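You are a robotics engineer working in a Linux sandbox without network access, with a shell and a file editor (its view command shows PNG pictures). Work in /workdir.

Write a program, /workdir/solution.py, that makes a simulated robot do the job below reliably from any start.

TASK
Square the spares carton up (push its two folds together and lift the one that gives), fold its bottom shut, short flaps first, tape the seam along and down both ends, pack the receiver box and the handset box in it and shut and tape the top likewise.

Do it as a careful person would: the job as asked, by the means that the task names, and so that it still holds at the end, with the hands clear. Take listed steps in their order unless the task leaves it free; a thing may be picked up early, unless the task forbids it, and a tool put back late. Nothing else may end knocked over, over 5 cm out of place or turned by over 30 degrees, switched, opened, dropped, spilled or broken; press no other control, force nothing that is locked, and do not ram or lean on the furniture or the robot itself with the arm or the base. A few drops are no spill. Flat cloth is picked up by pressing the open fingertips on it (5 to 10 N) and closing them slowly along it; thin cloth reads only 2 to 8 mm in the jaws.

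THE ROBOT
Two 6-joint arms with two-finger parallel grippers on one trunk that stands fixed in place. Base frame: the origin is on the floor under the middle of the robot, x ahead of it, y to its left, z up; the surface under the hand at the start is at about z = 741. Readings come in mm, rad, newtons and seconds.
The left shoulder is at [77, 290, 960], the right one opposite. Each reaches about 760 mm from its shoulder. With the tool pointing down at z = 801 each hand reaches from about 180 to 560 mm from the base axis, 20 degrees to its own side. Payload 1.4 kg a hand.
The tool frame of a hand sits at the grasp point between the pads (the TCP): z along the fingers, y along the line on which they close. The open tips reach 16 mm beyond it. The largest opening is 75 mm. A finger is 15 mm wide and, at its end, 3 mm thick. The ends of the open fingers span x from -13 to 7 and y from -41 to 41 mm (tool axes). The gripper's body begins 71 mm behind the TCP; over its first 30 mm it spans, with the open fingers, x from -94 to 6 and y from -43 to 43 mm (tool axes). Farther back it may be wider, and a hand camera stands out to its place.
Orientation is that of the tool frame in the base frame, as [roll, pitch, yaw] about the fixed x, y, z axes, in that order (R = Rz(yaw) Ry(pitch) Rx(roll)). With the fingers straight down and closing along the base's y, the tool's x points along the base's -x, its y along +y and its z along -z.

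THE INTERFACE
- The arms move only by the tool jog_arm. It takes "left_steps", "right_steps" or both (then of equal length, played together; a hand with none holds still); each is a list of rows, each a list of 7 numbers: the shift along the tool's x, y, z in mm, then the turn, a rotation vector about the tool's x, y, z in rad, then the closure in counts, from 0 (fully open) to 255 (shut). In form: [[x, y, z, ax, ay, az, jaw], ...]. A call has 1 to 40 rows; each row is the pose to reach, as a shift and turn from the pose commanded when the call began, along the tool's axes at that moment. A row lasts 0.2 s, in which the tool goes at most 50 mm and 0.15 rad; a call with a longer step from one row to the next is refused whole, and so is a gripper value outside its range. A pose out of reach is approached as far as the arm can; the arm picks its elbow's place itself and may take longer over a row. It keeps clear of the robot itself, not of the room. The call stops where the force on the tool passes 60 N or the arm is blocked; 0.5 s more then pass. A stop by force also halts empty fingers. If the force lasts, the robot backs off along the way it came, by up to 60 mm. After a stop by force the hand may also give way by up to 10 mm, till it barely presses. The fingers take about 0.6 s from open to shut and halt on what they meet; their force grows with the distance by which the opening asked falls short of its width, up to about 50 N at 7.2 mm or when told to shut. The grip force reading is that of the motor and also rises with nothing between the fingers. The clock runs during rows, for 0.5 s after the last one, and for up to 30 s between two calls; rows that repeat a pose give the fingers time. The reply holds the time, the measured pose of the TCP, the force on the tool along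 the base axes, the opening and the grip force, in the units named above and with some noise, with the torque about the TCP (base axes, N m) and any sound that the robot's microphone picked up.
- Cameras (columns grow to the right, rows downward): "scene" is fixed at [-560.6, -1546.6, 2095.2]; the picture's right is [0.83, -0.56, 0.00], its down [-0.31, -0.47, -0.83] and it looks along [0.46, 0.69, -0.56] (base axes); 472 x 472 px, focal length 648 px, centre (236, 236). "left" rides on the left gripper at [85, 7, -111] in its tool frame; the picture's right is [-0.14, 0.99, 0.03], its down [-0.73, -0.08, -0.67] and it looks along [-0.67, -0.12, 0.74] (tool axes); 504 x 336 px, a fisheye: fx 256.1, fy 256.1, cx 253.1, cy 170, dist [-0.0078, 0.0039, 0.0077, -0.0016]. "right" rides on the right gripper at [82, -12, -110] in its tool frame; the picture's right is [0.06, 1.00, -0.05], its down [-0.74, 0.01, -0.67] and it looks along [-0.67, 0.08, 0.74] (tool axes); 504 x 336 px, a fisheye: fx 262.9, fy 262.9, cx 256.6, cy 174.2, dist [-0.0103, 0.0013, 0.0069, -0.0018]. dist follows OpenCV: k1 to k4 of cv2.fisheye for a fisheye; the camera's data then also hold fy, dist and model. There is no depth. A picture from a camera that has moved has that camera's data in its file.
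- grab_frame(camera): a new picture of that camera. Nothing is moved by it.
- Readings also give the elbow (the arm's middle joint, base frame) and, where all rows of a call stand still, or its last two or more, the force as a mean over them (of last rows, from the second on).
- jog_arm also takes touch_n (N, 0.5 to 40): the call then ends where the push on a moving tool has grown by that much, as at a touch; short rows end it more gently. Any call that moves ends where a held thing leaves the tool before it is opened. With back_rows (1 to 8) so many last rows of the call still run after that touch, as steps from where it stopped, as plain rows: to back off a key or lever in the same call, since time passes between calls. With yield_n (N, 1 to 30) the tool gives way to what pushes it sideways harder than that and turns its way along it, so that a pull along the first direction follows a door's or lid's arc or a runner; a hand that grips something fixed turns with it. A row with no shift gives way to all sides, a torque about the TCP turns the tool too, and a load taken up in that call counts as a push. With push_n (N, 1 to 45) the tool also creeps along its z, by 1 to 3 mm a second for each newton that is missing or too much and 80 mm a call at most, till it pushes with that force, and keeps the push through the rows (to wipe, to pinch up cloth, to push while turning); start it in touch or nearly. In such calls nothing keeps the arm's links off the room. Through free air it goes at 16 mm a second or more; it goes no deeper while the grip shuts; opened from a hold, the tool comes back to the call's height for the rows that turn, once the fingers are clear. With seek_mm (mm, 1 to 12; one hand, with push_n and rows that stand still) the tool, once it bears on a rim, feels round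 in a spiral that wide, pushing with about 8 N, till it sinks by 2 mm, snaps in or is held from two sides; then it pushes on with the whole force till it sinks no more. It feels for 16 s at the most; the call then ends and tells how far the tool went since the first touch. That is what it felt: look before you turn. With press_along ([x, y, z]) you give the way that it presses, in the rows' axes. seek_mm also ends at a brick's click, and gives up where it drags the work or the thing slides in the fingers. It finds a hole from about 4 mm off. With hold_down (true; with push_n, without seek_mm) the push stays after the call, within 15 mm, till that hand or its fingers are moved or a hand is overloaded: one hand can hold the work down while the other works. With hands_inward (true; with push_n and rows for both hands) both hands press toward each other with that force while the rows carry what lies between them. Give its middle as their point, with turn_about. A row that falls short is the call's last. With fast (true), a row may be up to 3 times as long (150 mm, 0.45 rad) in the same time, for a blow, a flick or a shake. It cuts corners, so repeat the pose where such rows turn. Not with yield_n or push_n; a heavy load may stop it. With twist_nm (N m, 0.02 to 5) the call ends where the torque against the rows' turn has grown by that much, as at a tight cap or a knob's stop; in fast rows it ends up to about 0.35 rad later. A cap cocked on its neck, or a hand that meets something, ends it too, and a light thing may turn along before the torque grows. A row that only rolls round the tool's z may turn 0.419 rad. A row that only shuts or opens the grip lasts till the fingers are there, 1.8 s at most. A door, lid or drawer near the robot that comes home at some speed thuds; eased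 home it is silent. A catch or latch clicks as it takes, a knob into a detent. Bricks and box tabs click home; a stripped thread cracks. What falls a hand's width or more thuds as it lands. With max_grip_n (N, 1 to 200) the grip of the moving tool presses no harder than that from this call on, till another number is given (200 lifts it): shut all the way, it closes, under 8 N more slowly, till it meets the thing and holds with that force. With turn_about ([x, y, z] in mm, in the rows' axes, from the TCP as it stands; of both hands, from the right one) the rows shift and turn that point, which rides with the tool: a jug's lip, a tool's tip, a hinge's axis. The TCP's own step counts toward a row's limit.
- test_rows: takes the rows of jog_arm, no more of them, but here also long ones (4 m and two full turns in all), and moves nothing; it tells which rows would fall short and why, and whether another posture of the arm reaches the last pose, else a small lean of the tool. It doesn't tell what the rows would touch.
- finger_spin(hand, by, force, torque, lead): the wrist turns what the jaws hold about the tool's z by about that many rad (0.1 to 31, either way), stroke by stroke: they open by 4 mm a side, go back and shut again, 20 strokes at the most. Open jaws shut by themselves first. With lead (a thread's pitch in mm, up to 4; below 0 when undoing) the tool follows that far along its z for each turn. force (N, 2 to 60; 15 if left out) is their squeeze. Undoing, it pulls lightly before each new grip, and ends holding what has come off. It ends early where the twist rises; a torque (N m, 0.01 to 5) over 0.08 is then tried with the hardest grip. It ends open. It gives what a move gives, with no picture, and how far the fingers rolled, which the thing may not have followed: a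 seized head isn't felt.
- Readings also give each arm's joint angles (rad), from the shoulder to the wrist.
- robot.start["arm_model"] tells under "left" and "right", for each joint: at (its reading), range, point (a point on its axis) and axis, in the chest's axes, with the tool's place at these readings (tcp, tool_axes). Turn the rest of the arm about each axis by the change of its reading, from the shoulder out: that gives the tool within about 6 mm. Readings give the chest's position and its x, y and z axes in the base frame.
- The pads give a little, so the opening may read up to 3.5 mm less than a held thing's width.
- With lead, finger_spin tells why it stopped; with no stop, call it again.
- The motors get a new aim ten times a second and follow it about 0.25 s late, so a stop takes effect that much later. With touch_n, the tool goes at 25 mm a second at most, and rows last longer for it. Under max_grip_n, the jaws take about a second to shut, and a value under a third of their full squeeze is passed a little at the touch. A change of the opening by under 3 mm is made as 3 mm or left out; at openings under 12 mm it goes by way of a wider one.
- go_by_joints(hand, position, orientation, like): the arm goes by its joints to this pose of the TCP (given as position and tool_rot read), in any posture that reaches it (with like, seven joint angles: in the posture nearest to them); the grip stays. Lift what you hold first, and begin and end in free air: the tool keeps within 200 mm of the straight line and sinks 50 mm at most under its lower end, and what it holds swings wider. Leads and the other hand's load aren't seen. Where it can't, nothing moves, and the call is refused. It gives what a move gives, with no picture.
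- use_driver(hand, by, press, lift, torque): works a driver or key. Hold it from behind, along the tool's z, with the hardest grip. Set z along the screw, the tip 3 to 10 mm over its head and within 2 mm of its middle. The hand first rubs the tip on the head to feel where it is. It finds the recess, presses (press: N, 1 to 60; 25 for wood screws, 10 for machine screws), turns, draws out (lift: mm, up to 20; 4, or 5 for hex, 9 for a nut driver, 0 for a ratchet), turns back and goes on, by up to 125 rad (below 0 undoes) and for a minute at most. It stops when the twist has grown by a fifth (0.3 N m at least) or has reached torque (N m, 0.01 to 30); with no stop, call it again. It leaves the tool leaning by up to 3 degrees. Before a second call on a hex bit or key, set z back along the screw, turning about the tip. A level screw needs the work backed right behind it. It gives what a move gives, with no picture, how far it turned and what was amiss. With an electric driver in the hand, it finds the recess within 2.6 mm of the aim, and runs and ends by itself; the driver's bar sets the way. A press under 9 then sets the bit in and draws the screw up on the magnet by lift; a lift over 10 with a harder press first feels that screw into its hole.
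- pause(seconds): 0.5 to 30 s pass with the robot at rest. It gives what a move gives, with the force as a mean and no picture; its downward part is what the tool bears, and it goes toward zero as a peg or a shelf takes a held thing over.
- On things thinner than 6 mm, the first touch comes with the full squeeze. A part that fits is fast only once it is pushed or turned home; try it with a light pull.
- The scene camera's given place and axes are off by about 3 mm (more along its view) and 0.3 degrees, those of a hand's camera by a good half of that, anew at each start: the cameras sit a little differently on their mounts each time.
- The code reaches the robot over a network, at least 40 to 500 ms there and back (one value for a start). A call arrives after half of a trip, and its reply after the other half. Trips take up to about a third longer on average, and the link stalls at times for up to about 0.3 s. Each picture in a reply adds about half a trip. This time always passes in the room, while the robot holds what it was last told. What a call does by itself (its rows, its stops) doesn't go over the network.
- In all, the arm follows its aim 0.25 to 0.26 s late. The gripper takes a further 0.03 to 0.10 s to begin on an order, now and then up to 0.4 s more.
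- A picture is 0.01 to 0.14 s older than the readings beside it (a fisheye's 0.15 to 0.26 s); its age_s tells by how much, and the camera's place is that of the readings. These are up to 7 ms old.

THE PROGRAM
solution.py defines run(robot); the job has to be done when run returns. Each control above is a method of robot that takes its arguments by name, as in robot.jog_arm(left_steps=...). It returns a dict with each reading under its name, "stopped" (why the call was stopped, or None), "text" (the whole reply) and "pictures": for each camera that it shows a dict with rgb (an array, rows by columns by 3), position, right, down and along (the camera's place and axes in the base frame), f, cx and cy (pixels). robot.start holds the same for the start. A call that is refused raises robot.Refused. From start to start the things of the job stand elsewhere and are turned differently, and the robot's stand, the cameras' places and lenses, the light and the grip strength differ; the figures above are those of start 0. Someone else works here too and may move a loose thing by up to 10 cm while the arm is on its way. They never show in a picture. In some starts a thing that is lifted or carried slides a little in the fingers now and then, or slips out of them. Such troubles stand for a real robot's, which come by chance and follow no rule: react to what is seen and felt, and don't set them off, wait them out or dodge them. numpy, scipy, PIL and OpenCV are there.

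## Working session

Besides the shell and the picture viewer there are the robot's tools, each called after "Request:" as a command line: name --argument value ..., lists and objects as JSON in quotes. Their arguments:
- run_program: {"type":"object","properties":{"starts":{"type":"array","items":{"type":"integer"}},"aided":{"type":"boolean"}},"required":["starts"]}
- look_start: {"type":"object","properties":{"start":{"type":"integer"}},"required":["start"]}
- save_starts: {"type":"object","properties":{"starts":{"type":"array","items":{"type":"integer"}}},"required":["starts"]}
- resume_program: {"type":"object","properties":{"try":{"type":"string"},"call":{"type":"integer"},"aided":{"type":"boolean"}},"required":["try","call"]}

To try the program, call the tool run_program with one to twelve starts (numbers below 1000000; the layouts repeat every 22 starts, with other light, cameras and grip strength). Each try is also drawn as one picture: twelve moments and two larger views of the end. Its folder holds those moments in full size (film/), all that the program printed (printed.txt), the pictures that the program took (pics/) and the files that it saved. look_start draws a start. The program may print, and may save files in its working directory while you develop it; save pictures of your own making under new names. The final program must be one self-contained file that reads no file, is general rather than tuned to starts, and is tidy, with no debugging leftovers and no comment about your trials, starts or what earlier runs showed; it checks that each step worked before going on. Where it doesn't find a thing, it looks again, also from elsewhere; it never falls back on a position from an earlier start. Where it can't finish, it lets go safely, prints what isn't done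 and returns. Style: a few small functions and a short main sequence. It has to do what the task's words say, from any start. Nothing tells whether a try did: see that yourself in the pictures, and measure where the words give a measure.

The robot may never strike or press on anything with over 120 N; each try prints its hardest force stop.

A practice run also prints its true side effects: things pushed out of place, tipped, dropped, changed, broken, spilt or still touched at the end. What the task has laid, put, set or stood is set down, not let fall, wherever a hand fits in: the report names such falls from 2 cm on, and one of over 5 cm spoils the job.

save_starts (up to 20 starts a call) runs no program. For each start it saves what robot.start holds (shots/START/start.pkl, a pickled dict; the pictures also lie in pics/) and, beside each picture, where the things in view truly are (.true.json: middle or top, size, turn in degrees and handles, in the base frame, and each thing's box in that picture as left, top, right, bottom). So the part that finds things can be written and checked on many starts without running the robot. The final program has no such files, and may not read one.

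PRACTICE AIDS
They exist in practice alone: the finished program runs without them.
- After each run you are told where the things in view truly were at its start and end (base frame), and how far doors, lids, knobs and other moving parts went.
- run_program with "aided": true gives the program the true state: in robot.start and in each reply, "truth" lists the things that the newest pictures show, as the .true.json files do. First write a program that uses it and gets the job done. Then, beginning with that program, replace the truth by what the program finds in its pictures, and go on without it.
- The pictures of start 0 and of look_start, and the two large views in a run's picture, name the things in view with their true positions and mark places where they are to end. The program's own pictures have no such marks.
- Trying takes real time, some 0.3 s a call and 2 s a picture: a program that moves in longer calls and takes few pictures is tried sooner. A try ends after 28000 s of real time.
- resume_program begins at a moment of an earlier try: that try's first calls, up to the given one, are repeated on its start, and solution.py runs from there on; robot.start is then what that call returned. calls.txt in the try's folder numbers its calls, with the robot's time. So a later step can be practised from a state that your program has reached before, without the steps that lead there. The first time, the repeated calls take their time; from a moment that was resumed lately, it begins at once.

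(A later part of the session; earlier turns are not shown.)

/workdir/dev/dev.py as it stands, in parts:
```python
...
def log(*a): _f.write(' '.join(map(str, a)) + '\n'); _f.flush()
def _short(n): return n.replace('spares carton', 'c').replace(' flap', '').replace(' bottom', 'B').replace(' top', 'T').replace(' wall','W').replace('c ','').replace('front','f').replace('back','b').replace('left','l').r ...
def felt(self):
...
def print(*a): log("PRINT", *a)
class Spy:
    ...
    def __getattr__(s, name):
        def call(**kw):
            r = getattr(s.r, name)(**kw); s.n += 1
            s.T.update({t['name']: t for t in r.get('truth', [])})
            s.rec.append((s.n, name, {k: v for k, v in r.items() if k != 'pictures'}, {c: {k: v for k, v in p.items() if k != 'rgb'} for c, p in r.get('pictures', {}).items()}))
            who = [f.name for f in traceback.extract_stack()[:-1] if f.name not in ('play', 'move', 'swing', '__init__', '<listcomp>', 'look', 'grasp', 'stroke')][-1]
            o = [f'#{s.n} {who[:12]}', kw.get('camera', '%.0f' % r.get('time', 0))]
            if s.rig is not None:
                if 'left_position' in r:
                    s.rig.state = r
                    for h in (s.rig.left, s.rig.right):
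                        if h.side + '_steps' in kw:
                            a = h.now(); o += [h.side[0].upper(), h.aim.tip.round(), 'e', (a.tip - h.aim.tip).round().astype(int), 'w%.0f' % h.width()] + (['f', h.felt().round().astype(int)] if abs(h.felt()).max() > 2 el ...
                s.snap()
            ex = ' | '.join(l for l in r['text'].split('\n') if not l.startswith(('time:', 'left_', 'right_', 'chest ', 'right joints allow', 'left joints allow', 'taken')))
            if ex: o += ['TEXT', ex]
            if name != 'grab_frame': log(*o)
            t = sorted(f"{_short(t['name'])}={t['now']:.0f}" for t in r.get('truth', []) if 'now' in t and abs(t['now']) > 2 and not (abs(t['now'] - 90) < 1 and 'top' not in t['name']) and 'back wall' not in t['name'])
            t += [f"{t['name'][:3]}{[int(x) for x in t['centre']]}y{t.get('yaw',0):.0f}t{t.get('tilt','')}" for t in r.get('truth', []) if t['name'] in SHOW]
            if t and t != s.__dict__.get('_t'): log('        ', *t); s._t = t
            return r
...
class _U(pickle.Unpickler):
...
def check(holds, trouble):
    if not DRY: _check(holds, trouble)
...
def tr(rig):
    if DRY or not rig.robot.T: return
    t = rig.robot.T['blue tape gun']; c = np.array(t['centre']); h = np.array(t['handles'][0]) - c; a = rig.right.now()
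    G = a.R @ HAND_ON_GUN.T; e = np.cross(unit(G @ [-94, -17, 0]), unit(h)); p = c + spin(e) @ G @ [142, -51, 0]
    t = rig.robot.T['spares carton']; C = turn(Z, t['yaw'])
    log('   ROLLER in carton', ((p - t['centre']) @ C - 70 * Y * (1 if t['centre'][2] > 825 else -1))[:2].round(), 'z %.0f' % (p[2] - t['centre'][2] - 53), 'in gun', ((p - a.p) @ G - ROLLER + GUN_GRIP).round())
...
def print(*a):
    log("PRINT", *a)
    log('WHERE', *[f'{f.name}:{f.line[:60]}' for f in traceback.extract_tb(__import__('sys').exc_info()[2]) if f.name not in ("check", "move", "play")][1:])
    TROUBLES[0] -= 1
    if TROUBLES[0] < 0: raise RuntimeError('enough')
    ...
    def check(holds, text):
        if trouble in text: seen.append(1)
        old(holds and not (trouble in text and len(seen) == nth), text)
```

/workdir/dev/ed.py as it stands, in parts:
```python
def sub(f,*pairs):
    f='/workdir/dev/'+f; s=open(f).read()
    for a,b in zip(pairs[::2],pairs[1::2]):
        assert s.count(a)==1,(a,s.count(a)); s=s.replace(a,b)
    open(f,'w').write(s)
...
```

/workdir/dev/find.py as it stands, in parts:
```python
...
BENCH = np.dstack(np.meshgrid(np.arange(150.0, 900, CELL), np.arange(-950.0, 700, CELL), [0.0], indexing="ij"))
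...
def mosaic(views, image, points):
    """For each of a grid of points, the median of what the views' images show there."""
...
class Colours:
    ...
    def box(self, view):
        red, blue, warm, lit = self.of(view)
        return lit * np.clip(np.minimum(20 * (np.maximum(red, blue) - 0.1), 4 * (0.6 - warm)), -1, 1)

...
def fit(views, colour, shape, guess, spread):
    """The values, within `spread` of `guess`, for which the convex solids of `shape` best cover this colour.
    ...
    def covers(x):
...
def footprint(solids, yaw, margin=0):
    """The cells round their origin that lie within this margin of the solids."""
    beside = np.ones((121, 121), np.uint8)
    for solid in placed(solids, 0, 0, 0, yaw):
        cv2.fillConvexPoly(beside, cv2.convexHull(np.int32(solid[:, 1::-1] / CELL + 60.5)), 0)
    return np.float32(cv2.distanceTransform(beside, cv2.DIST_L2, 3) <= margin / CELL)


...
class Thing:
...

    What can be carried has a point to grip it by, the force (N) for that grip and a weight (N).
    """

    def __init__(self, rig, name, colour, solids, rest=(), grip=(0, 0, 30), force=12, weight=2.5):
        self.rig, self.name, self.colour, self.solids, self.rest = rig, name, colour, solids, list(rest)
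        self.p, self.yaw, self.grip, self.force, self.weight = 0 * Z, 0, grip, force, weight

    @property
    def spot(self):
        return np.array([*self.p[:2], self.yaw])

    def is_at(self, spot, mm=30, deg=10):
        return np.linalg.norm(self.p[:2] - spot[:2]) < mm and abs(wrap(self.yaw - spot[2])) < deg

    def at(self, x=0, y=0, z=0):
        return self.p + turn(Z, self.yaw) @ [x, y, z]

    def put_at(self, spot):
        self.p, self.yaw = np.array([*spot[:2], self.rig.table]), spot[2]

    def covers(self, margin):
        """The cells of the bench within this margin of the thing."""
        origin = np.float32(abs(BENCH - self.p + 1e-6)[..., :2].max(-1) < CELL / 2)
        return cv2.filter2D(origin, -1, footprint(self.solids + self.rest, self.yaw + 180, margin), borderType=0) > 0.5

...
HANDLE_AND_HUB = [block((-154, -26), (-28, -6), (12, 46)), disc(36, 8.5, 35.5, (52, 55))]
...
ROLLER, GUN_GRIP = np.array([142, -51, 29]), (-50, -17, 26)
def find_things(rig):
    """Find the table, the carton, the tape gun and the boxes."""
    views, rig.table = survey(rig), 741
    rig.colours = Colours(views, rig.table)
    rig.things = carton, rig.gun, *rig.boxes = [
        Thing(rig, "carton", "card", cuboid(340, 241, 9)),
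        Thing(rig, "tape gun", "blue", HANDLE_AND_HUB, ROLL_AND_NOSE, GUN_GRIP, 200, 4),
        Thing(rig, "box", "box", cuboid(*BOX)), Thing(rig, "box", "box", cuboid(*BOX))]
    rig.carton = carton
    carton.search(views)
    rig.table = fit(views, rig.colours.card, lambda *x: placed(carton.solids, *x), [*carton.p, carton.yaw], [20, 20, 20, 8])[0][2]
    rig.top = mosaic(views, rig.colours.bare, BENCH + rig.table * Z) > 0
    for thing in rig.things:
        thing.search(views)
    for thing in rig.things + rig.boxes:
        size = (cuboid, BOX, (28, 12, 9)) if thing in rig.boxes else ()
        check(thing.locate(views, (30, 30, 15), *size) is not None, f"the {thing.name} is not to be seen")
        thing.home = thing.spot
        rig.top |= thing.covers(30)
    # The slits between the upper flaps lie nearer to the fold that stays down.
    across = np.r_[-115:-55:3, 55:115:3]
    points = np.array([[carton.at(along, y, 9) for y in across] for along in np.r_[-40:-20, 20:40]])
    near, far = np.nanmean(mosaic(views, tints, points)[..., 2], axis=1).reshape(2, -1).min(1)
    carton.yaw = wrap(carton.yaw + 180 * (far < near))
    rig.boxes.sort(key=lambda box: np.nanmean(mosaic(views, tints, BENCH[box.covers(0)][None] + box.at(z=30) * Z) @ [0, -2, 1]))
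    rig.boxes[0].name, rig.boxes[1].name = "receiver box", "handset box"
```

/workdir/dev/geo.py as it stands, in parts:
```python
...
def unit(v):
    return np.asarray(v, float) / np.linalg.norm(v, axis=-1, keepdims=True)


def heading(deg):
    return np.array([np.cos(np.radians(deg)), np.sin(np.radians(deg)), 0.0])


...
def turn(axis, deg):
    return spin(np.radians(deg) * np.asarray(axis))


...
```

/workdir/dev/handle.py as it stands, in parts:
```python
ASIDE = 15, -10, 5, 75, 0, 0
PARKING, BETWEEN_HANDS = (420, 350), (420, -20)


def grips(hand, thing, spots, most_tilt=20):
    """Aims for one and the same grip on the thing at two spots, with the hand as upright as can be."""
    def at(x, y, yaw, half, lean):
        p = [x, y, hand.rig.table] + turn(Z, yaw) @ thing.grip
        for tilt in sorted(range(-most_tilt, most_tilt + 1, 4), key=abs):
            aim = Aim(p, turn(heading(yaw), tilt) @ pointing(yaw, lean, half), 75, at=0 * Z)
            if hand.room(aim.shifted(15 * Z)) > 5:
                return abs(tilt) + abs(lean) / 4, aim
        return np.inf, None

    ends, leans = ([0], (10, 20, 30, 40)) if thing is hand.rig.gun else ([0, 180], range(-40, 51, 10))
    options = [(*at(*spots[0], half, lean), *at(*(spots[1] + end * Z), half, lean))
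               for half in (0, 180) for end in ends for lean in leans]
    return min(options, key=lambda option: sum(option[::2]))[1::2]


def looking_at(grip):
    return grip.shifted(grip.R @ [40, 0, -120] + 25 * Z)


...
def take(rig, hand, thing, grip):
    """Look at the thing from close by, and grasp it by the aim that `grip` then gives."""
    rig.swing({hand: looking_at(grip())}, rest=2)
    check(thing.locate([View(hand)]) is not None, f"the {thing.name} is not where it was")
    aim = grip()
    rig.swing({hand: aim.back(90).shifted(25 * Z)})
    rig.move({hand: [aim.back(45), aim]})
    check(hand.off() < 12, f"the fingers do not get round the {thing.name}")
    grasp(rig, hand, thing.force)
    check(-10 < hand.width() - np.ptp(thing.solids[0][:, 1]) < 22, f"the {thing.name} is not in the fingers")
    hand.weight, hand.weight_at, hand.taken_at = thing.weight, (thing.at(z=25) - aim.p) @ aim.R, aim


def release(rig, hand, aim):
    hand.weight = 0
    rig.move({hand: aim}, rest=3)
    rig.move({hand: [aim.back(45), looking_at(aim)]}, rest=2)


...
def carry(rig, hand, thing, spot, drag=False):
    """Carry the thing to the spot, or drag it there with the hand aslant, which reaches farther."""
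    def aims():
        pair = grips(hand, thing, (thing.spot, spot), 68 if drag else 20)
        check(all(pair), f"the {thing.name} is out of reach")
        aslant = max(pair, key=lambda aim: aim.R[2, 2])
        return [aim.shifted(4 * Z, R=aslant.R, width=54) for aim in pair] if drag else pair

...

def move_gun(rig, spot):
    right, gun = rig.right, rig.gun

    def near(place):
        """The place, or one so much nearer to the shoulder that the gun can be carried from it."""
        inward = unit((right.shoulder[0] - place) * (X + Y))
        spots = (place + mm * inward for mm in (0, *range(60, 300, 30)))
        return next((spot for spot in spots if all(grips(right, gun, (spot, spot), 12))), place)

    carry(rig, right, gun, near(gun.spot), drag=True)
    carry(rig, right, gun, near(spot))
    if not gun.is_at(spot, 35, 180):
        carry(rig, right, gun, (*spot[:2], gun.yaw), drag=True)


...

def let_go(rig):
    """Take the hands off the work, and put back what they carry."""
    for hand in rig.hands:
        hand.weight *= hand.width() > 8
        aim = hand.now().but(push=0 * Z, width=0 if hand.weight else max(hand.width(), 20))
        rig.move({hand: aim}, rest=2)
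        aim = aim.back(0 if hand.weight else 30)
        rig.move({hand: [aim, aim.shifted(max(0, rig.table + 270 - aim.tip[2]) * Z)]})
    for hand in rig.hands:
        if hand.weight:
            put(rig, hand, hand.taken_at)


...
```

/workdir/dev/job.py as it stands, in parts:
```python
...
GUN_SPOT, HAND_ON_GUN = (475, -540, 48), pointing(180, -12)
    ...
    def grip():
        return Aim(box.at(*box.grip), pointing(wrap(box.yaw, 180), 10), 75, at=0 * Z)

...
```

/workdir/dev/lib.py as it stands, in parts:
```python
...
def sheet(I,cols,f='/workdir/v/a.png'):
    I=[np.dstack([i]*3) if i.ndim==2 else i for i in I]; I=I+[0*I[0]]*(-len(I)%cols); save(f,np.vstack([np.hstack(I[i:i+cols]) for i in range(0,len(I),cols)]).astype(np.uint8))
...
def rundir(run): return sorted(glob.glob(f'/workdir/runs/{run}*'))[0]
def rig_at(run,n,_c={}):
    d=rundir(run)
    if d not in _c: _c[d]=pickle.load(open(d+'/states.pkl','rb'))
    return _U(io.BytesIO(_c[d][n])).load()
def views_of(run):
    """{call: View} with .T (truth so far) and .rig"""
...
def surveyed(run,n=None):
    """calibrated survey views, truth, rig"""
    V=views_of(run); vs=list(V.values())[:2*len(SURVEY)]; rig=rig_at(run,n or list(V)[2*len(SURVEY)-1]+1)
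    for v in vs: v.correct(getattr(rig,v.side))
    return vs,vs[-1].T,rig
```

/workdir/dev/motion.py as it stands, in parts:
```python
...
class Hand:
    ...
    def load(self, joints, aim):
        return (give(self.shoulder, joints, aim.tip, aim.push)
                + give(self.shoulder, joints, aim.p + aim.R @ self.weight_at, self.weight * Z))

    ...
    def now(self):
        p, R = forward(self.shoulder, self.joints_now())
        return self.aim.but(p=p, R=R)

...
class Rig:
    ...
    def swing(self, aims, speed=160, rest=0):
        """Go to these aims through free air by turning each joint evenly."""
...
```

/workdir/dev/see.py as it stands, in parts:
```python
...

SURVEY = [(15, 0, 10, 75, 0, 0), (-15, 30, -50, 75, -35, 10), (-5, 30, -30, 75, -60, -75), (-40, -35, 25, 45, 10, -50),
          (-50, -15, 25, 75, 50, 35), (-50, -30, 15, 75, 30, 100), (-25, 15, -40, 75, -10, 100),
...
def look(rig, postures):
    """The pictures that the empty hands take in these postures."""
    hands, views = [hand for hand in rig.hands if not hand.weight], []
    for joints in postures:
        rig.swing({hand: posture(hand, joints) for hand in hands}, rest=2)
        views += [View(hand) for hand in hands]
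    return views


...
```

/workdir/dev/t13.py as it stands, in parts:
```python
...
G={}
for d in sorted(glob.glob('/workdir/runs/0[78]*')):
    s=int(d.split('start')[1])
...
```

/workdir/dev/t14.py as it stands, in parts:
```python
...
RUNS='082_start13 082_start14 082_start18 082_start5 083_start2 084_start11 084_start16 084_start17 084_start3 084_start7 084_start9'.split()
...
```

```bash
cd /workdir/dev && cat lib.py t14.py t15.py build.py sum.sh show.sh go.sh; ls /workdir; ls /workdir/tries 2>/dev/null | tail -30
```

```text
"""all parts as one module, for offline tests"""
import os,sys,pickle,glob,time
for _p in open('/workdir/dev/PARTS').read().split(): exec(compile(open('/workdir/dev/'+_p).read(),'/workdir/dev/'+_p,'exec'))
np.set_printoptions(precision=1,suppress=True,linewidth=220)
def save(f,rgb): cv2.imwrite(f,np.ascontiguousarray(rgb[...,::-1]))
def sheet(I,cols,f='/workdir/v/a.png'):
    I=[np.dstack([i]*3) if i.ndim==2 else i for i in I]; I=I+[0*I[0]]*(-len(I)%cols); save(f,np.vstack([np.hstack(I[i:i+cols]) for i in range(0,len(I),cols)]).astype(np.uint8))
class _U(pickle.Unpickler):
    def persistent_load(s, n): return globals()[n]
def kept(f): return _U(open(glob.glob(f if f[0]=='/' else '/workdir/runs/'+f)[0],'rb')).load()
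import io
def rundir(run): return sorted(glob.glob(f'/workdir/runs/{run}*'))[0]
def rig_at(run,n,_c={}):
    d=rundir(run)
    if d not in _c: _c[d]=pickle.load(open(d+'/states.pkl','rb'))
    return _U(io.BytesIO(_c[d][n])).load()
def views_of(run):
    """{call: View} with .T (truth so far) and .rig"""
    d=rundir(run); out={}; T={}; files={s:[f for f in sorted(glob.glob(f'{d}/pics/*_{s}.png'),key=lambda f:int(f.split('/')[-1].split('_')[0]))] for s in('left','right')}
    rec=pickle.load(open(d+'/rec.pkl','rb'))
    for s in files: k=sum(s in p for *_,p in rec); files[s]=files[s][len(files[s])-k:]
    for n,name,r,p in rec:
        T={**T,**{t['name']:t for t in r.get('truth',[])}}
        for s in files:
            if s in p:
                p[s]['rgb']=cv2.imread(files[s].pop(0))[...,::-1].copy(); rig=rig_at(run,n)
                rig.robot=type('F',(),dict(grab_frame=lambda self,camera:dict(pictures=p)))(); v=out[n]=View(getattr(rig,s)); v.T=T; rig.robot=None; v.rig=rig
    return out
def surveyed(run,n=None):
    """calibrated survey views, truth, rig"""
    V=views_of(run); vs=list(V.values())[:2*len(SURVEY)]; rig=rig_at(run,n or list(V)[2*len(SURVEY)-1]+1)
    for v in vs: v.correct(getattr(rig,v.side))
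    return vs,vs[-1].T,rig
"""lateral error of the roller"""
exec(open('lib.py').read())
import re
RUNS='082_start13 082_start14 082_start18 082_start5 083_start2 084_start11 084_start16 084_start17 084_start3 084_start7 084_start9'.split()
def tapings(r):
    out=[]; 
    for l in open(rundir(r)+'/log.txt'):
        if l[0]=='#':
            n=int(l.split()[0][1:]); who=l.split()[1]
            if who=='take': took=n
            if who=='tape': out.append(dict(took=took,hover=None,R=[]))
            if who=='lay_tape' and not out[-1]['hover']: out[-1]['hover']=n
        if 'ROLLER' in l: out[-1]['R'].append((n,int(re.findall(r'-?\d+',l)[1])))
    return [t for t in out if t['R']]
if __name__=='__main__':
  A=[]
  for r in RUNS:
    for t in tapings(r):
        rig=rig_at(r,t['took']); a=rig.right.now(); seat=(rig.gun.at(*ROLLER)-a.p)@a.R; nom=(ROLLER-GUN_GRIP)@HAND_ON_GUN; o=[]
        for n,y in t['R']:
            rig=rig_at(r,n); a=rig.right.now(); v=heading(rig.carton.yaw+90)
            o.append((y,(a.p+a.R@nom-rig.carton.p)@v,(a.p+a.R@seat-rig.carton.p)@v))
        o=np.array(o); print(r[9:],(HAND_ON_GUN@(seat-nom)).round(),o[:,0],'read',o[:,1].round(),'rest',(o[:,0]-o[:,2]).round())
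        if len(o)==6: A.append(o)
  A=np.array(A); print(A[...,0].mean(0),A[...,0].std(0)); e=A[...,0]-A[...,1]; print(A[...,1].mean(0),A[...,1].std(0),e.mean(0),e.std(0)); e=A[...,0]-A[...,2]; print(e.mean(0),e.std(0))
exec(open('t14.py').read().split("if __name__")[0])
from multiprocessing import Pool
def f(r):
    V=views_of(r); out=[]
    for t in tapings(r):
        if len(t['R'])<5: continue
        v=V[t['took']+1]; rig=v.rig; aim=rig.right.now(); nom=(ROLLER-GUN_GRIP)@HAND_ON_GUN
        x,c=fit([v],rig.colours.blue,lambda *off:[aim.p+(HANDLE_AND_HUB[1]-GUN_GRIP+off)@HAND_ON_GUN@aim.R.T],(0,0,0),(25,6,15))
        h=-(aim.but(at=nom).tip-rig.gun.at(*ROLLER))[2]; e=[]
        for n,y in t['R']:
            rig=rig_at(r,n); a=rig.right.now(); e.append((a.p+a.R@nom-rig.carton.p)@heading(rig.carton.yaw+90)-y)
        out.append([np.mean(e),h,*x,c])
    return out
A=np.array(sum(Pool(2).map(f,RUNS+[f'089_start{s}' for s in (1,4,6,8,12,15,19,20,38)]),[])); np.set_printoptions(precision=2)
print(len(A),A.mean(0),A.std(0),A.min(0),A.max(0))
for name,p in dict(h=A[:,1],hub=A[:,4],both=(A[:,1]+A[:,4])/2).items(): e=A[:,0]-p; print(name,e.mean().round(2),e.std().round(2),abs(e).max().round(1))
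#!/usr/bin/env python3
"""build.py main.py [try call]"""
import sys,pickle,base64,glob,os
os.chdir('/workdir/dev')
parts=[p for p in open('PARTS').read().split()]
src=''.join(open(p).read() for p in parts)+open('dev.py').read()
if len(sys.argv)>2:
    d=glob.glob(f'../runs/{sys.argv[2]}*')[0]; n=int(sys.argv[3])
    st=pickle.load(open(d+'/states.pkl','rb'))[n]
    src+=f'RESUME_N={n}\nRESUME={base64.b64encode(st)!r}\n'
else: src+='RESUME_N=0\nRESUME=None\n'
src+=open(sys.argv[1]).read()
compile(src,'solution.py','exec'); open('../solution.py','w').write(src)
#!/bin/bash
# sum.sh [run]: outcome of each try of a run
cd /workdir; N=${1:-$(ls runs | tail -1 | cut -d_ -f1)}; date
for R in runs/${N}_*; do echo "--- $R $(grep '^#' $R/log.txt | tail -1 | cut -d' ' -f1-3)"; awk '/^#/{c=$1} /^(PRINT|WHERE|DONE|[A-Za-z]*Error)/{print c, $0} /TEXT/{t=$0; sub(/.*TEXT/,"",t); if (t !~ /^ heard: (rip|snap|, )*$/) print $1,$2,t}' $R/log.txt | cut -c1-260; done
#!/bin/bash
# show.sh run_prefix from to : log lines of these calls
cd /workdir; R=$(ls -d runs/$1* | head -1); awk -v a=$2 -v b=$3 '/^Traceback/{exit} /^#/{n=substr($1,2)+0} n>=a&&n<=b' $R/log.txt | sed 's/\. / /g; s/\.\]/]/g; s/  */ /g; s/\[ /[/g; s/, /,/g' | python3 -c "
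import sys
old=set()
for l in sys.stdin:
    w=l.split()
    if l[0]==' ' and w and not w[0].isupper():
        n=[x for x in w if x not in old]; old=set(w)
        if n: print('   ',*n)
    else: print(l.rstrip()[:200])"
#!/bin/bash
# go.sh run call [dry tweaks]: build dev/m.py for a resume; spoil solution.py if the dry run fails
cd /workdir; python3 dev/build.py m.py $1 $2 || echo "fail (" > solution.py
O=$(python3 dev/dry.py "$@" 2>&1); if [ -n "$O" ]; then grep -E "line .* in|Trouble|Error" /tmp/dry/log.txt | tail -n 7; echo "$O" | tail -n 1; cp solution.py /tmp/dry/solution.py; echo "fail (" > solution.py; fi
cat /tmp/dry/warn.txt
dev
pics
runs
shots
solution.py
start0
v
```

```bash
cd /workdir/dev && python3 - <<'E'
s=open('t14.py').read()
s=s.replace("if who=='lay_tape' and not out[-1]['hover']","if who=='lay_tape' and out and not out[-1]['hover']").replace("if 'ROLLER' in l: out","if 'ROLLER in' in l and out: out").replace("if l[0]=='#':","if l[0]=='#' and l[1].isdigit():")
open('t14.py','w').write(s)
E
grep -n "ROLLER" -B3 ../runs/089_start1*/log.txt | head -20 | cut -c1-200; ls ../runs | tail -14; nproc; time python3 t15.py 2>&1 | tail -20
```

```text
../runs/089_start1/log.txt-263-         lB=91 lW=89 rB=94 rW=89 spa[420, -152, 870]y-38t90 rec[436, 440, 766]y-1t0 han[426, 353, 763]y-1t0 blu[641, -227, 1091]y109t95
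../runs/089_start1/log.txt-264-   SEAT 714
../runs/089_start1/log.txt-265-PRINT Trouble: the tape gun has slipped in the fingers.
../runs/089_start1/log.txt:266:WHERE tape:lay_tape(rig, top, (ROLLER - GUN_GRIP - too_high) @ HAND_ON_ lay_tape:check((roll_in_hand(rig) != seat).sum() < 90, "the tape gun 
--
../runs/089_start1/log.txt-350-         lB=92 lW=88 rB=94 rW=88 spa[420, -150, 870]y-37t90 rec[436, 440, 766]y-1t0 han[426, 353, 763]y-1t0 blu[615, -202, 1019]y136t91
../runs/089_start1/log.txt-351-#282 lay_tape 691 R [ 565. -165.  915.] e [-2  0 -3] w22 f [-4  3  0] TEXT heard: rip
../runs/089_start1/log.txt-352-         lB=92 lW=88 rB=94 rW=88 spa[420, -150, 870]y-37t90 rec[436, 440, 766]y-1t0 han[426, 353, 763]y-1t0 blu[614, -203, 1050]y139t90
../runs/089_start1/log.txt:353:   ROLLER in carton [116.   4.] z -6 in gun [-4. -7.  6.]
--
../runs/089_start1/log.txt-355-         lB=92 lW=88 rB=94 rW=88 spa[420, -150, 870]y-37t90 rec[436, 440, 766]y-1t0 han[426, 353, 763]y-1t0 blu[616, -204, 1053]y138t91
../runs/089_start1/log.txt-356-#284 lay_tape 698 R [ 543. -149.  933.] e [ 0  1 -3] w22 f [ 0 -1 -5] TEXT heard: rip
../runs/089_start1/log.txt-357-         lB=92 lW=88 rB=94 rW=88 spa[420, -150, 870]y-37t90 rec[436, 440, 766]y-1t0 han[426, 353, 763]y-1t0 blu[594, -186, 1068]y136t91
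../runs/089_start1/log.txt:358:   ROLLER in carton [90.  7.] z 11 in gun [-4. -7.  4.]
../runs/089_start1/log.txt-359-#285 lay_tape 700 R [ 488. -109.  933.] e [10 -7 -2] w22 f [-1  1 -6] TEXT heard: rip
../runs/089_start1/log.txt-360-         lB=93 lW=88 rB=94 rW=88 spa[420, -150, 870]y-37t90 rec[436, 440, 766]y-1t0 han[426, 353, 763]y-1t0 blu[545, -152, 1070]y130t91
../runs/089_start1/log.txt:361:   ROLLER in carton [38.  6.] z 10 in gun [-2. -4.  4.]
--
../runs/089_start1/log.txt-365-         lB=93 lW=88 rB=94 rW=88 spa[419, -150, 870]y-37t90 rec[436, 440, 766]y-1t0 han[426, 353, 763]y-1t0 blu[544, -152, 1070]y131t91
../runs/089_start1/log.txt-366-#288 lay_tape 718 R [397. -43. 933.] e [ 1 -5  1] w22 f [-1  0 -4] TEXT heard: rip, rip, rip, rip, rip, rip
087_start28
088_start28
089_start1
089_start10
089_start12
089_start15
089_start19
089_start20
089_start21
089_start25
089_start38
089_start4
089_start6
089_start8
2
40 [ 1.    2.6  -2.38 -0.39  3.77  0.93] [3.46 2.91 1.47 0.74 2.48 0.01] [-8.76 -5.96 -7.29 -2.31 -1.53  0.9 ] [7.92 8.3  0.33 1.29 8.86 0.94]
h -1.6 2.76 8.2
hub -2.76 2.59 9.1
both -2.18 2.56 8.3
real	0m15.351s
user	0m24.684s
sys	0m2.144s
```

```bash
cd /workdir/dev && cat > t16.py <<'E'
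"""hub seat at take and at hover"""
exec(open('t14.py').read().split("if __name__")[0])
from multiprocessing import Pool
def f(r):
    V=views_of(r); out=[]; n=0
    for l in open(rundir(r)+'/log.txt'):
        if l[0]=='#': n=int(l.split()[0][1:]); who=l.split()[1]
        if 'SEAT' in l and 'WHERE' not in l:
            v=V[n+1]; rig=v.rig; aim=rig.right.now()
            x,c=fit([v],rig.colours.blue,lambda *off:[aim.p+(HANDLE_AND_HUB[1]-GUN_GRIP+off)@HAND_ON_GUN@aim.R.T],(0,0,0),(25,6,15))
            if who=='take': x0,s0=x,int(l.split()[1])
            else: out.append(f'{r} {n} {x0} d {x-x0} {c:.2f} {int(l.split()[1])-s0}')
    return out
for o in sum(Pool(2).map(f,RUNS+[f'089_start{s}' for s in (1,4,6,8,12,15,19,20,21,38)]),[]): print(o)
E
python3 t16.py
```

```text
089_start1 203 [-1.8 -1.2  2. ] d [ 2.3  1.7 -6.5] 0.94 169
089_start1 278 [-1.6 -1.1  4.8] d [-0.5  0.2  0. ] 0.94 -13
089_start1 448 [-3.2 -0.5  1.8] d [-0.3 -0.6  0.7] 0.94 -18
089_start4 203 [-1.9 -1.3  2.8] d [ 0.1  0.2 -0.2] 0.94 11
089_start4 368 [-1.   0.1  2.8] d [ 0.3 -0.2  0.6] 0.94 5
089_start6 291 [-3.1 -1.1  8.3] d [-0.3  0.3  0.4] 0.94 -8
089_start6 662 [-5.  -0.7  8. ] d [-0.8 -0.1  1.5] 0.94 -44
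089_start8 203 [-3.4  0.1  4.4] d [ 0.4 -0.1  1.2] 0.93 12
089_start8 385 [-2.9 -0.4  5.8] d [-0.1  0.5  0.8] 0.93 -3
089_start12 203 [-0.8 -0.1  4.9] d [ 1.3  0.5 -4.6] 0.92 92
089_start12 278 [-2.2 -1.1  3.4] d [0.2 0.8 0.4] 0.93 12
089_start12 444 [-2.4 -1.   3.1] d [ 0.4  0.5 -0. ] 0.92 21
089_start15 261 [-0.2 -0.9  3.8] d [-0.2  0.1  1.2] 0.94 -11
089_start15 426 [-1.5 -1.4  3.6] d [-0.5  0.2  0.8] 0.94 -23
089_start19 261 [-1.  -0.8  3.5] d [-0.3  0.3  0.8] 0.93 3
089_start19 426 [-2.5 -0.5  2.9] d [-0.   0.1  1. ] 0.93 -3
089_start20 208 [-1.8 -1.5  3.7] d [-0.   1.   0.3] 0.91 6
089_start20 373 [-0.4 -0.9  3.3] d [0.1 0.2 1.9] 0.91 -11
089_start21 382 [-16.3   0.3   0.6] d [-0.3  0.   0.5] 0.95 -1
089_start38 204 [-2.7 -0.8  3.1] d [-0.2 -0.4  1.6] 0.92 -9
089_start38 288 [-2.7 -0.7  2.6] d [-0.3 -0.4  1.1] 0.92 -13
089_start38 453 [-1.5 -0.6  5.3] d [-0.7  0.1 -0.4] 0.92 -26
```

```bash
cd /workdir/dev && cat > t17.py <<'E'
"""moves by someone else: jumps of things far from both hands"""
exec(open('lib.py').read())
seen={}
for d in sorted(glob.glob('/workdir/runs/0[78]*')):
    if not os.path.exists(d+'/rec.pkl'): continue
    rec=pickle.load(open(d+'/rec.pkl','rb'))
    if not rec or rec[0][0]!=1 or len(rec)<90: continue
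    first={}; T={}; held=set(); out=[]
    for n,name,r,p in rec:
        for t in r.get('truth',[]):
            k=t['name']
            if k not in ('receiver box','handset box','blue tape gun','spares carton'): continue
            c=np.r_[t['centre'][:2],t['yaw']]; first.setdefault(k,c)
            if 'left_position' in r and min(np.linalg.norm(np.subtract(r[s+'_position'],t['centre'])) for s in('left','right'))<(60 if 'box' in k else 110 if 'gun' in k else 215): held.add(k)
            if k in T and k not in held and np.linalg.norm((c-T[k])[:2])>8: out.append(f'{k[:3]}#{n} {T[k].round()}->{c.round()}')
            T[k]=c
    seen[d.split('_')[-1]]=(d[-12:],*[first.get(k,np.zeros(3)).round() for k in('receiver box','handset box')],*out)
for v in seen.values(): print(*v)
E
python3 t17.py | sed 's/\. / /g; s/  */ /g'
```

```text
s/079_start0 [378 126 130.] [ 335 259 -109.]
/082_start14 [475 101 -59.] [ 638 96 -160.]
/082_start18 [541 118 78.] [370 162 178.]
/082_start13 [518 -39 68.] [ 356 -39 -100.] spa#216 [ 424 -281 24.]->[393 -8 -90.]
s/082_start2 [329 79 125.] [567 162 -49.]
s/089_start6 [612 -33 74.] [620 138 0.]
/089_start19 [424 266 -47.] [661 218 143.] rec#55 [424 266 -47.]->[374 292 -47.] spa#193 [430 17 -74.]->[390 -5 -91.]
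s/084_start3 [484 -4 -72.] [613 5 144.]
s/082_start5 [484 -12 19.] [ 663 89 -134.]
s/089_start1 [657 108 4.] [475 170 89.]
/084_start11 [459 185 -13.] [582 79 7.] han#67 [582 79 7.]->[577 138 6.] han#68 [577 138 6.]->[574 150 6.] han#69 [574 150 6.]->[570 168 6.] spa#193 [ 513 -141 -122.]->[402 -6 -93.]
/084_start16 [277 82 80.] [429 195 -11.] spa#136 [ 378 -114 -26.]->[388 -13 -85.]
/084_start17 [656 91 177.] [401 180 81.] spa#135 [ 468 -112 -122.]->[393 -12 -88.]
s/089_start4 [ 351 235 -173.] [502 103 174.]
s/084_start7 [427 192 -82.] [577 160 -27.]
s/089_start8 [382 45 90.] [602 -14 -68.] spa#135 [ 463 -204 -98.]->[417 -6 -85.]
s/084_start9 [386 134 -41.] [598 100 53.] spa#135 [450 -85 -69.]->[392 -2 -89.]
/089_start10 [ 450 197 -121.] [440 0 -95.]
/089_start12 [343 121 98.] [472 122 85.] spa#135 [ 524 -95 -111.]->[422 -6 -89.]
/089_start15 [375 235 150.] [457 122 174.] rec#55 [375 235 150.]->[463 266 153.]
/089_start20 [ 354 100 -170.] [568 137 -28.] spa#140 [ 493 -108 -78.]->[390 -2 -92.]
/089_start21 [ 401 78 -115.] [555 38 174.]
/089_start25 [484 -4 -72.] [613 4 144.] han#55 [613 4 144.]->[707 -28 145.]
/089_start38 [277 82 80.] [429 195 -11.] spa#136 [ 378 -114 -26.]->[388 -9 -88.]
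```

```bash
cd /workdir/dev && cat ed.py && python3 - <<'E'
from ed import *
sub('handle.py','''    def at(x, y, yaw, half, lean):
        p = [x, y, hand.rig.table] + turn(Z, yaw) @ thing.grip
''','''    def at(x, y, yaw, half, lean, along):
        p = [x, y, hand.rig.table] + turn(Z, yaw) @ (thing.grip + along * X)
''','''    ends, leans = ([0], (10, 20, 30, 40)) if thing is hand.rig.gun else ([0, 180], range(-40, 51, 10))
    options = [(*at(*spots[0], half, lean), *at(*(spots[1] + end * Z), half, lean))
               for half in (0, 180) for end in ends for lean in leans]
''','''    if thing is hand.rig.gun:
        ends, leans, alongs = [0], (10, 20, 30, 40), [0]
    elif most_tilt == DRAG_TILT:
        ends, leans, alongs = [0], (20, 30, 40, 50), (-42, 42)
    else:
        ends, leans, alongs = (0, 180), range(-40, 51, 10), [0]
    options = [(*at(*spots[0], *way), *at(*(spots[1] + end * Z), *way))
               for end, *way in itertools.product(ends, (0, 180), leans, alongs)]
''','''PARKING, BETWEEN_HANDS = (420, 350), (420, -20)
''','''PARKING, BETWEEN_HANDS = (420, 350), (420, -20)
DRAG_TILT = 68
''','68 if drag else 20','DRAG_TILT if drag else 20')
E
cat > t18.py <<'E'
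exec(open('lib.py').read())
rig=rig_at('089_start25',54); box=rig.boxes[1]; rng=np.random.default_rng(0)
for s in [(638,96,-160),(612,-33,74),(620,138,0),(661,218,143),(613,5,144),(663,89,-134),(657,108,4),(656,91,177),(602,-14,-68),(598,100,53)]:
    o=[]
    for a in range(-90,91,30):
      for d in (60,100):
        p=np.array(s)+d*heading(a)
        if any(all(grips(h,box,(p,p))) for h in rig.hands): o.append('  .'); continue
        G=[g for h in rig.hands for g in grips(h,box,(p,p),68)[:1] if g]
        o.append('%3d'%min(abs(np.degrees(np.arcsin(g.R[2,1]))) for g in G) if G else '  X')
    print(*o,s)
E
time python3 t18.py
```

```text
def sub(f,*pairs):
    f='/workdir/dev/'+f; s=open(f).read()
    for a,b in zip(pairs[::2],pairs[1::2]):
        assert s.count(a)==1,(a,s.count(a)); s=s.replace(a,b)
    open(f,'w').write(s)
def between(f,a,b,new):
    f='/workdir/dev/'+f; s=open(f).read(); assert s.count(a)==1,(a,s.count(a)); i=s.index(a); j=s.index(b,i+1) if b else len(s)
    open(f,'w').write(s[:i]+new+s[j:])
  .   .   X   X   X   X   X   X   .   X   .   .   .   . (638, 96, -160)
  .   .   .   .   .  20   .  24   .  24   .  16   .   . (612, -33, 74)
  .   .   .   .   .   .   .   .   .   .   .   .   .   . (620, 138, 0)
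  .   .   .   X   X   X   X   X   .   X   .   .   .   . (661, 218, 143)
  .   .   .   .  68   X  64  64  56  64   .   .   .   . (613, 5, 144)
 39  44  47  59  52   X  52   X  55  64  59  68   .   . (663, 89, -134)
  .   .   .   7   0  24   .  20   .   0   .   .   .   . (657, 108, 4)
  .   .   X   X   X   X   X   X   X   X   .   X   .   . (656, 91, 177)
  .   .   .  24  12  32   8  28   .  16   .   .   .   . (602, -14, -68)
  .   .   .   .   .   8   4  32   .  24   .   .   .   . (598, 100, 53)
real	0m35.907s
user	0m35.976s
sys	0m0.057s
```

```bash
cd /workdir/dev && python3 - <<'E'
from ed import *
sub('handle.py','''    if thing is hand.rig.gun:
        ends, leans, alongs = [0], (10, 20, 30, 40), [0]
    elif most_tilt == DRAG_TILT:
        ends, leans, alongs = [0], (20, 30, 40, 50), (-42, 42)
    else:
        ends, leans, alongs = (0, 180), range(-40, 51, 10), [0]
''','''    ends, leans, alongs = (0, 180), range(-50, 51, 10), [0]
    if thing is hand.rig.gun:
        ends, leans = [0], (10, 20, 30, 40)
    elif most_tilt == DRAG_TILT:
        ends, alongs = [0], (-42, 42)
''')
E
time python3 t18.py
```

```text
  .   .   .   0   .  24   .  20   .   .   .   .   .   . (638, 96, -160)
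  .   .   .   .   .  20   .  24   .  24   .  16   .   . (612, -33, 74)
  .   .   .   .   .   .   .   .   .   .   .   .   .   . (620, 138, 0)
  .   .   .   .   .   3   .  11   .   3   .   .   .   . (661, 218, 143)
  .   .   .   .   .  24   0  11   .   0   .   .   .   . (613, 5, 144)
  .   .   4   8  32  59  39  55  32  44  24  24   .   . (663, 89, -134)
  .   .   .   7   0  24   .  20   .   0   .   .   .   . (657, 108, 4)
  .   .   .   7   0  27   0  24   .   0   .   .   .   . (656, 91, 177)
  .   .   .  24  12  32   8  28   .  16   .   .   .   . (602, -14, -68)
  .   .   .   .   .   8   4  36   .  24   .   .   .   . (598, 100, 53)
real	0m50.539s
user	0m50.497s
sys	0m0.073s
```

```bash
cd /workdir/dev && python3 - <<'E'
from ed import *
sub('handle.py','''    rig.swing({hand: looking_at(grip())}, rest=2)''','''    rig.swing({hand: looking_at(grip())}, rest=SETTLING)''',
'''looking_at(aim)]}, rest=2)''','''looking_at(aim)]}, rest=SETTLING)''',
'np.ptp(thing.solids[0][:, 1]) < 22','thing.across < 22',
'R=aslant.R, width=54)','R=aslant.R, width=min(75, thing.across + 32))')
between('handle.py','def move_gun','def let_go','''def within_reach(hand, thing, place):
    """The place, or one so much nearer to the shoulder that the hand can lift the thing from it."""
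    inward = unit((hand.shoulder[0] - place) * (X + Y))
    spots = (place + mm * inward for mm in (0, *range(60, 300, 30)))
    return next((spot for spot in spots if all(grips(hand, thing, (spot, spot), 12))), place)


def move_gun(rig, spot):
    right, gun = rig.right, rig.gun
    carry(rig, right, gun, within_reach(right, gun, gun.spot), drag=True)
    carry(rig, right, gun, within_reach(right, gun, spot))
    if not gun.is_at(spot, 35, 180):
        carry(rig, right, gun, (*spot[:2], gun.yaw), drag=True)


def free_spot(rig, box, near):
    """The spot nearest to this point where the box lies on the table, clear of its edges and the other things."""
    free = np.float32(rig.colours.top)
    for other in set(rig.things) - {box}:
        free[other.covers(0)] = 0
    fits = cv2.filter2D(1 - free, -1, footprint(box.solids, 0, 25)) < 0.5
    check(fits.any(), "there is no room on the table")
    return min(BENCH[fits], key=lambda p: np.linalg.norm(p[:2] - near) + 10 * max(0, near[1] - 30 - p[1]))


def park(rig, box):
    """Put the box to the left of the work. The right hand passes it on if the left cannot grip it well."""
    def slant(hand, most_tilt):
        aim, _ = grips(hand, box, (box.spot, box.spot), most_tilt)
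        return aim.R[2, 2] if aim else 0

    if not any(slant(hand, 20) for hand in rig.hands):
        hand = min(rig.hands, key=lambda hand: slant(hand, DRAG_TILT))
        carry(rig, hand, box, within_reach(hand, box, box.spot), drag=True)
    between = free_spot(rig, box, BETWEEN_HANDS)
    left_can, right_can = (all(grips(hand, box, (box.spot, between), 8)) for hand in rig.hands)
    if right_can and not left_can:
        carry(rig, rig.right, box, between)
    carry(rig, rig.left, box, free_spot(rig, box, PARKING))


''')
sub('see.py','for hand in hands}, rest=2)','for hand in hands}, rest=SETTLING)','SURVEY = [','SETTLING = 5\nSURVEY = [')
sub('find.py','''    @property
    def spot(self):''','''    @property
    def across(self):
        return np.ptp(self.solids[0][:, 1])

    @property
    def spot(self):''')
E
cat > t19.py <<'E'
"""table tops"""
exec(open('lib.py').read())
from multiprocessing import Pool
ALL='079_start0 089_start1 083_start2 084_start3 089_start4 082_start5 089_start6 084_start7 089_start8 084_start9 089_start10 084_start11 089_start12 082_start13 082_start14 089_start15 089_start38 084_start17 082_start18 089_start19 089_start20 089_start21'.split()
def f(r):
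    vs,T,rig=surveyed(r); P=BENCH+rig.table*Z
    rgb=np.nan_to_num(mosaic(vs,lambda v:v.rgb,P)).astype(np.uint8)
    bare=np.uint8(mosaic(vs,rig.colours.bare,P)>0)
    b=cv2.morphologyEx(bare,cv2.MORPH_OPEN,np.ones((5,5)))
    c=max(cv2.findContours(b,cv2.RETR_EXTERNAL,cv2.CHAIN_APPROX_SIMPLE)[0],key=cv2.contourArea)
    rgb=np.ascontiguousarray(rgb); rgb[bare>0,1]//=2; cv2.polylines(rgb,[cv2.convexHull(c)],True,(255,255,0),1)
    return rgb[::-1,::-1]
if __name__=='__main__': sheet(Pool(2).map(f,ALL),4)
E
time python3 t19.py
```

```text
real	0m38.435s
user	1m6.353s
sys	0m3.084s
```

View /workdir/v/a.png

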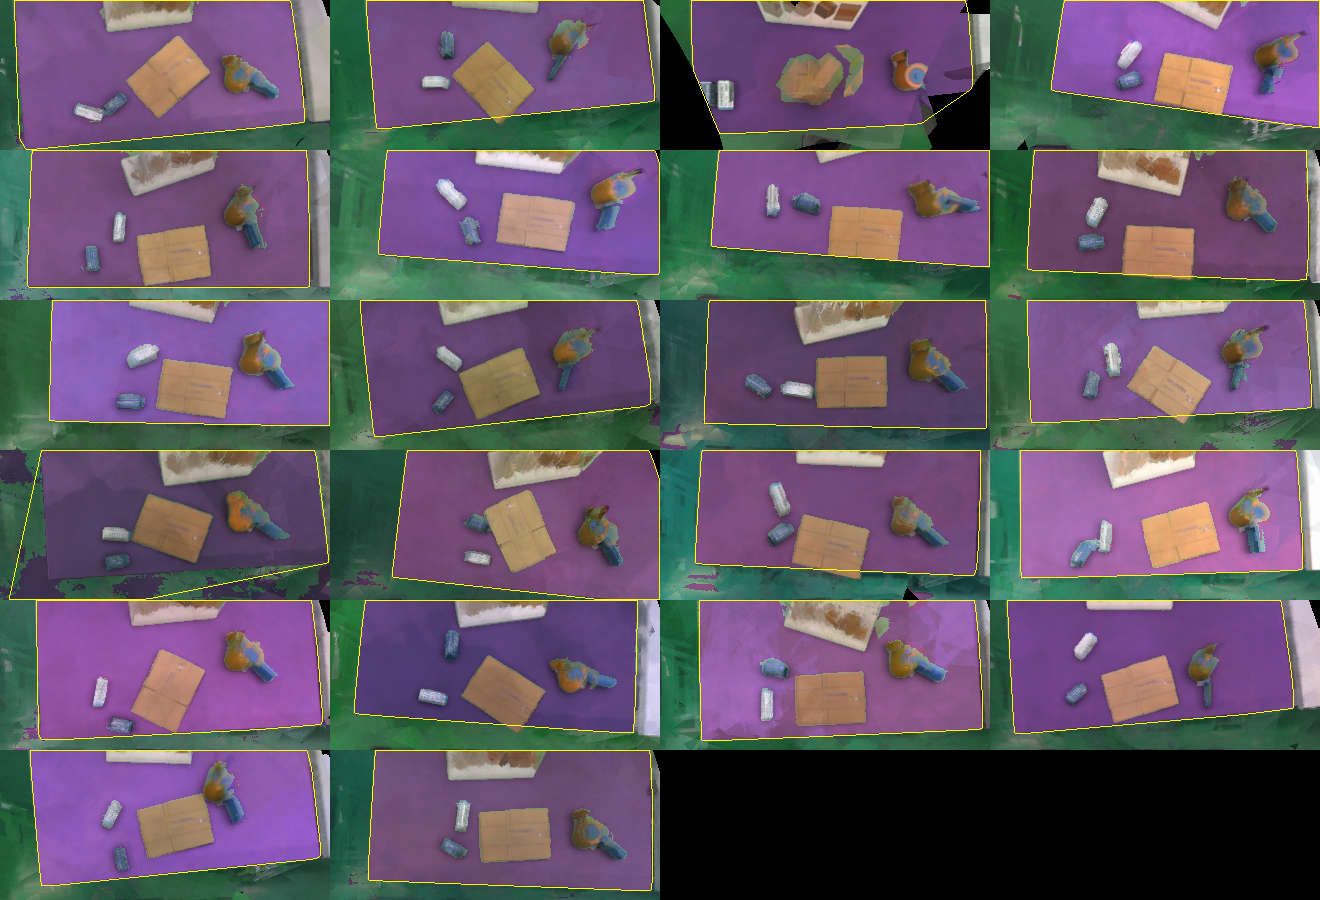

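```bash
cd /workdir/dev && sed -i "s/083_start2/082_start2/; s/rig.colours.bare,P)>0)/rig.colours.bare,P)>0.9)/" t19.py && time python3 t19.py
```

```text
real	0m38.857s
user	1m5.138s
sys	0m3.700s
```

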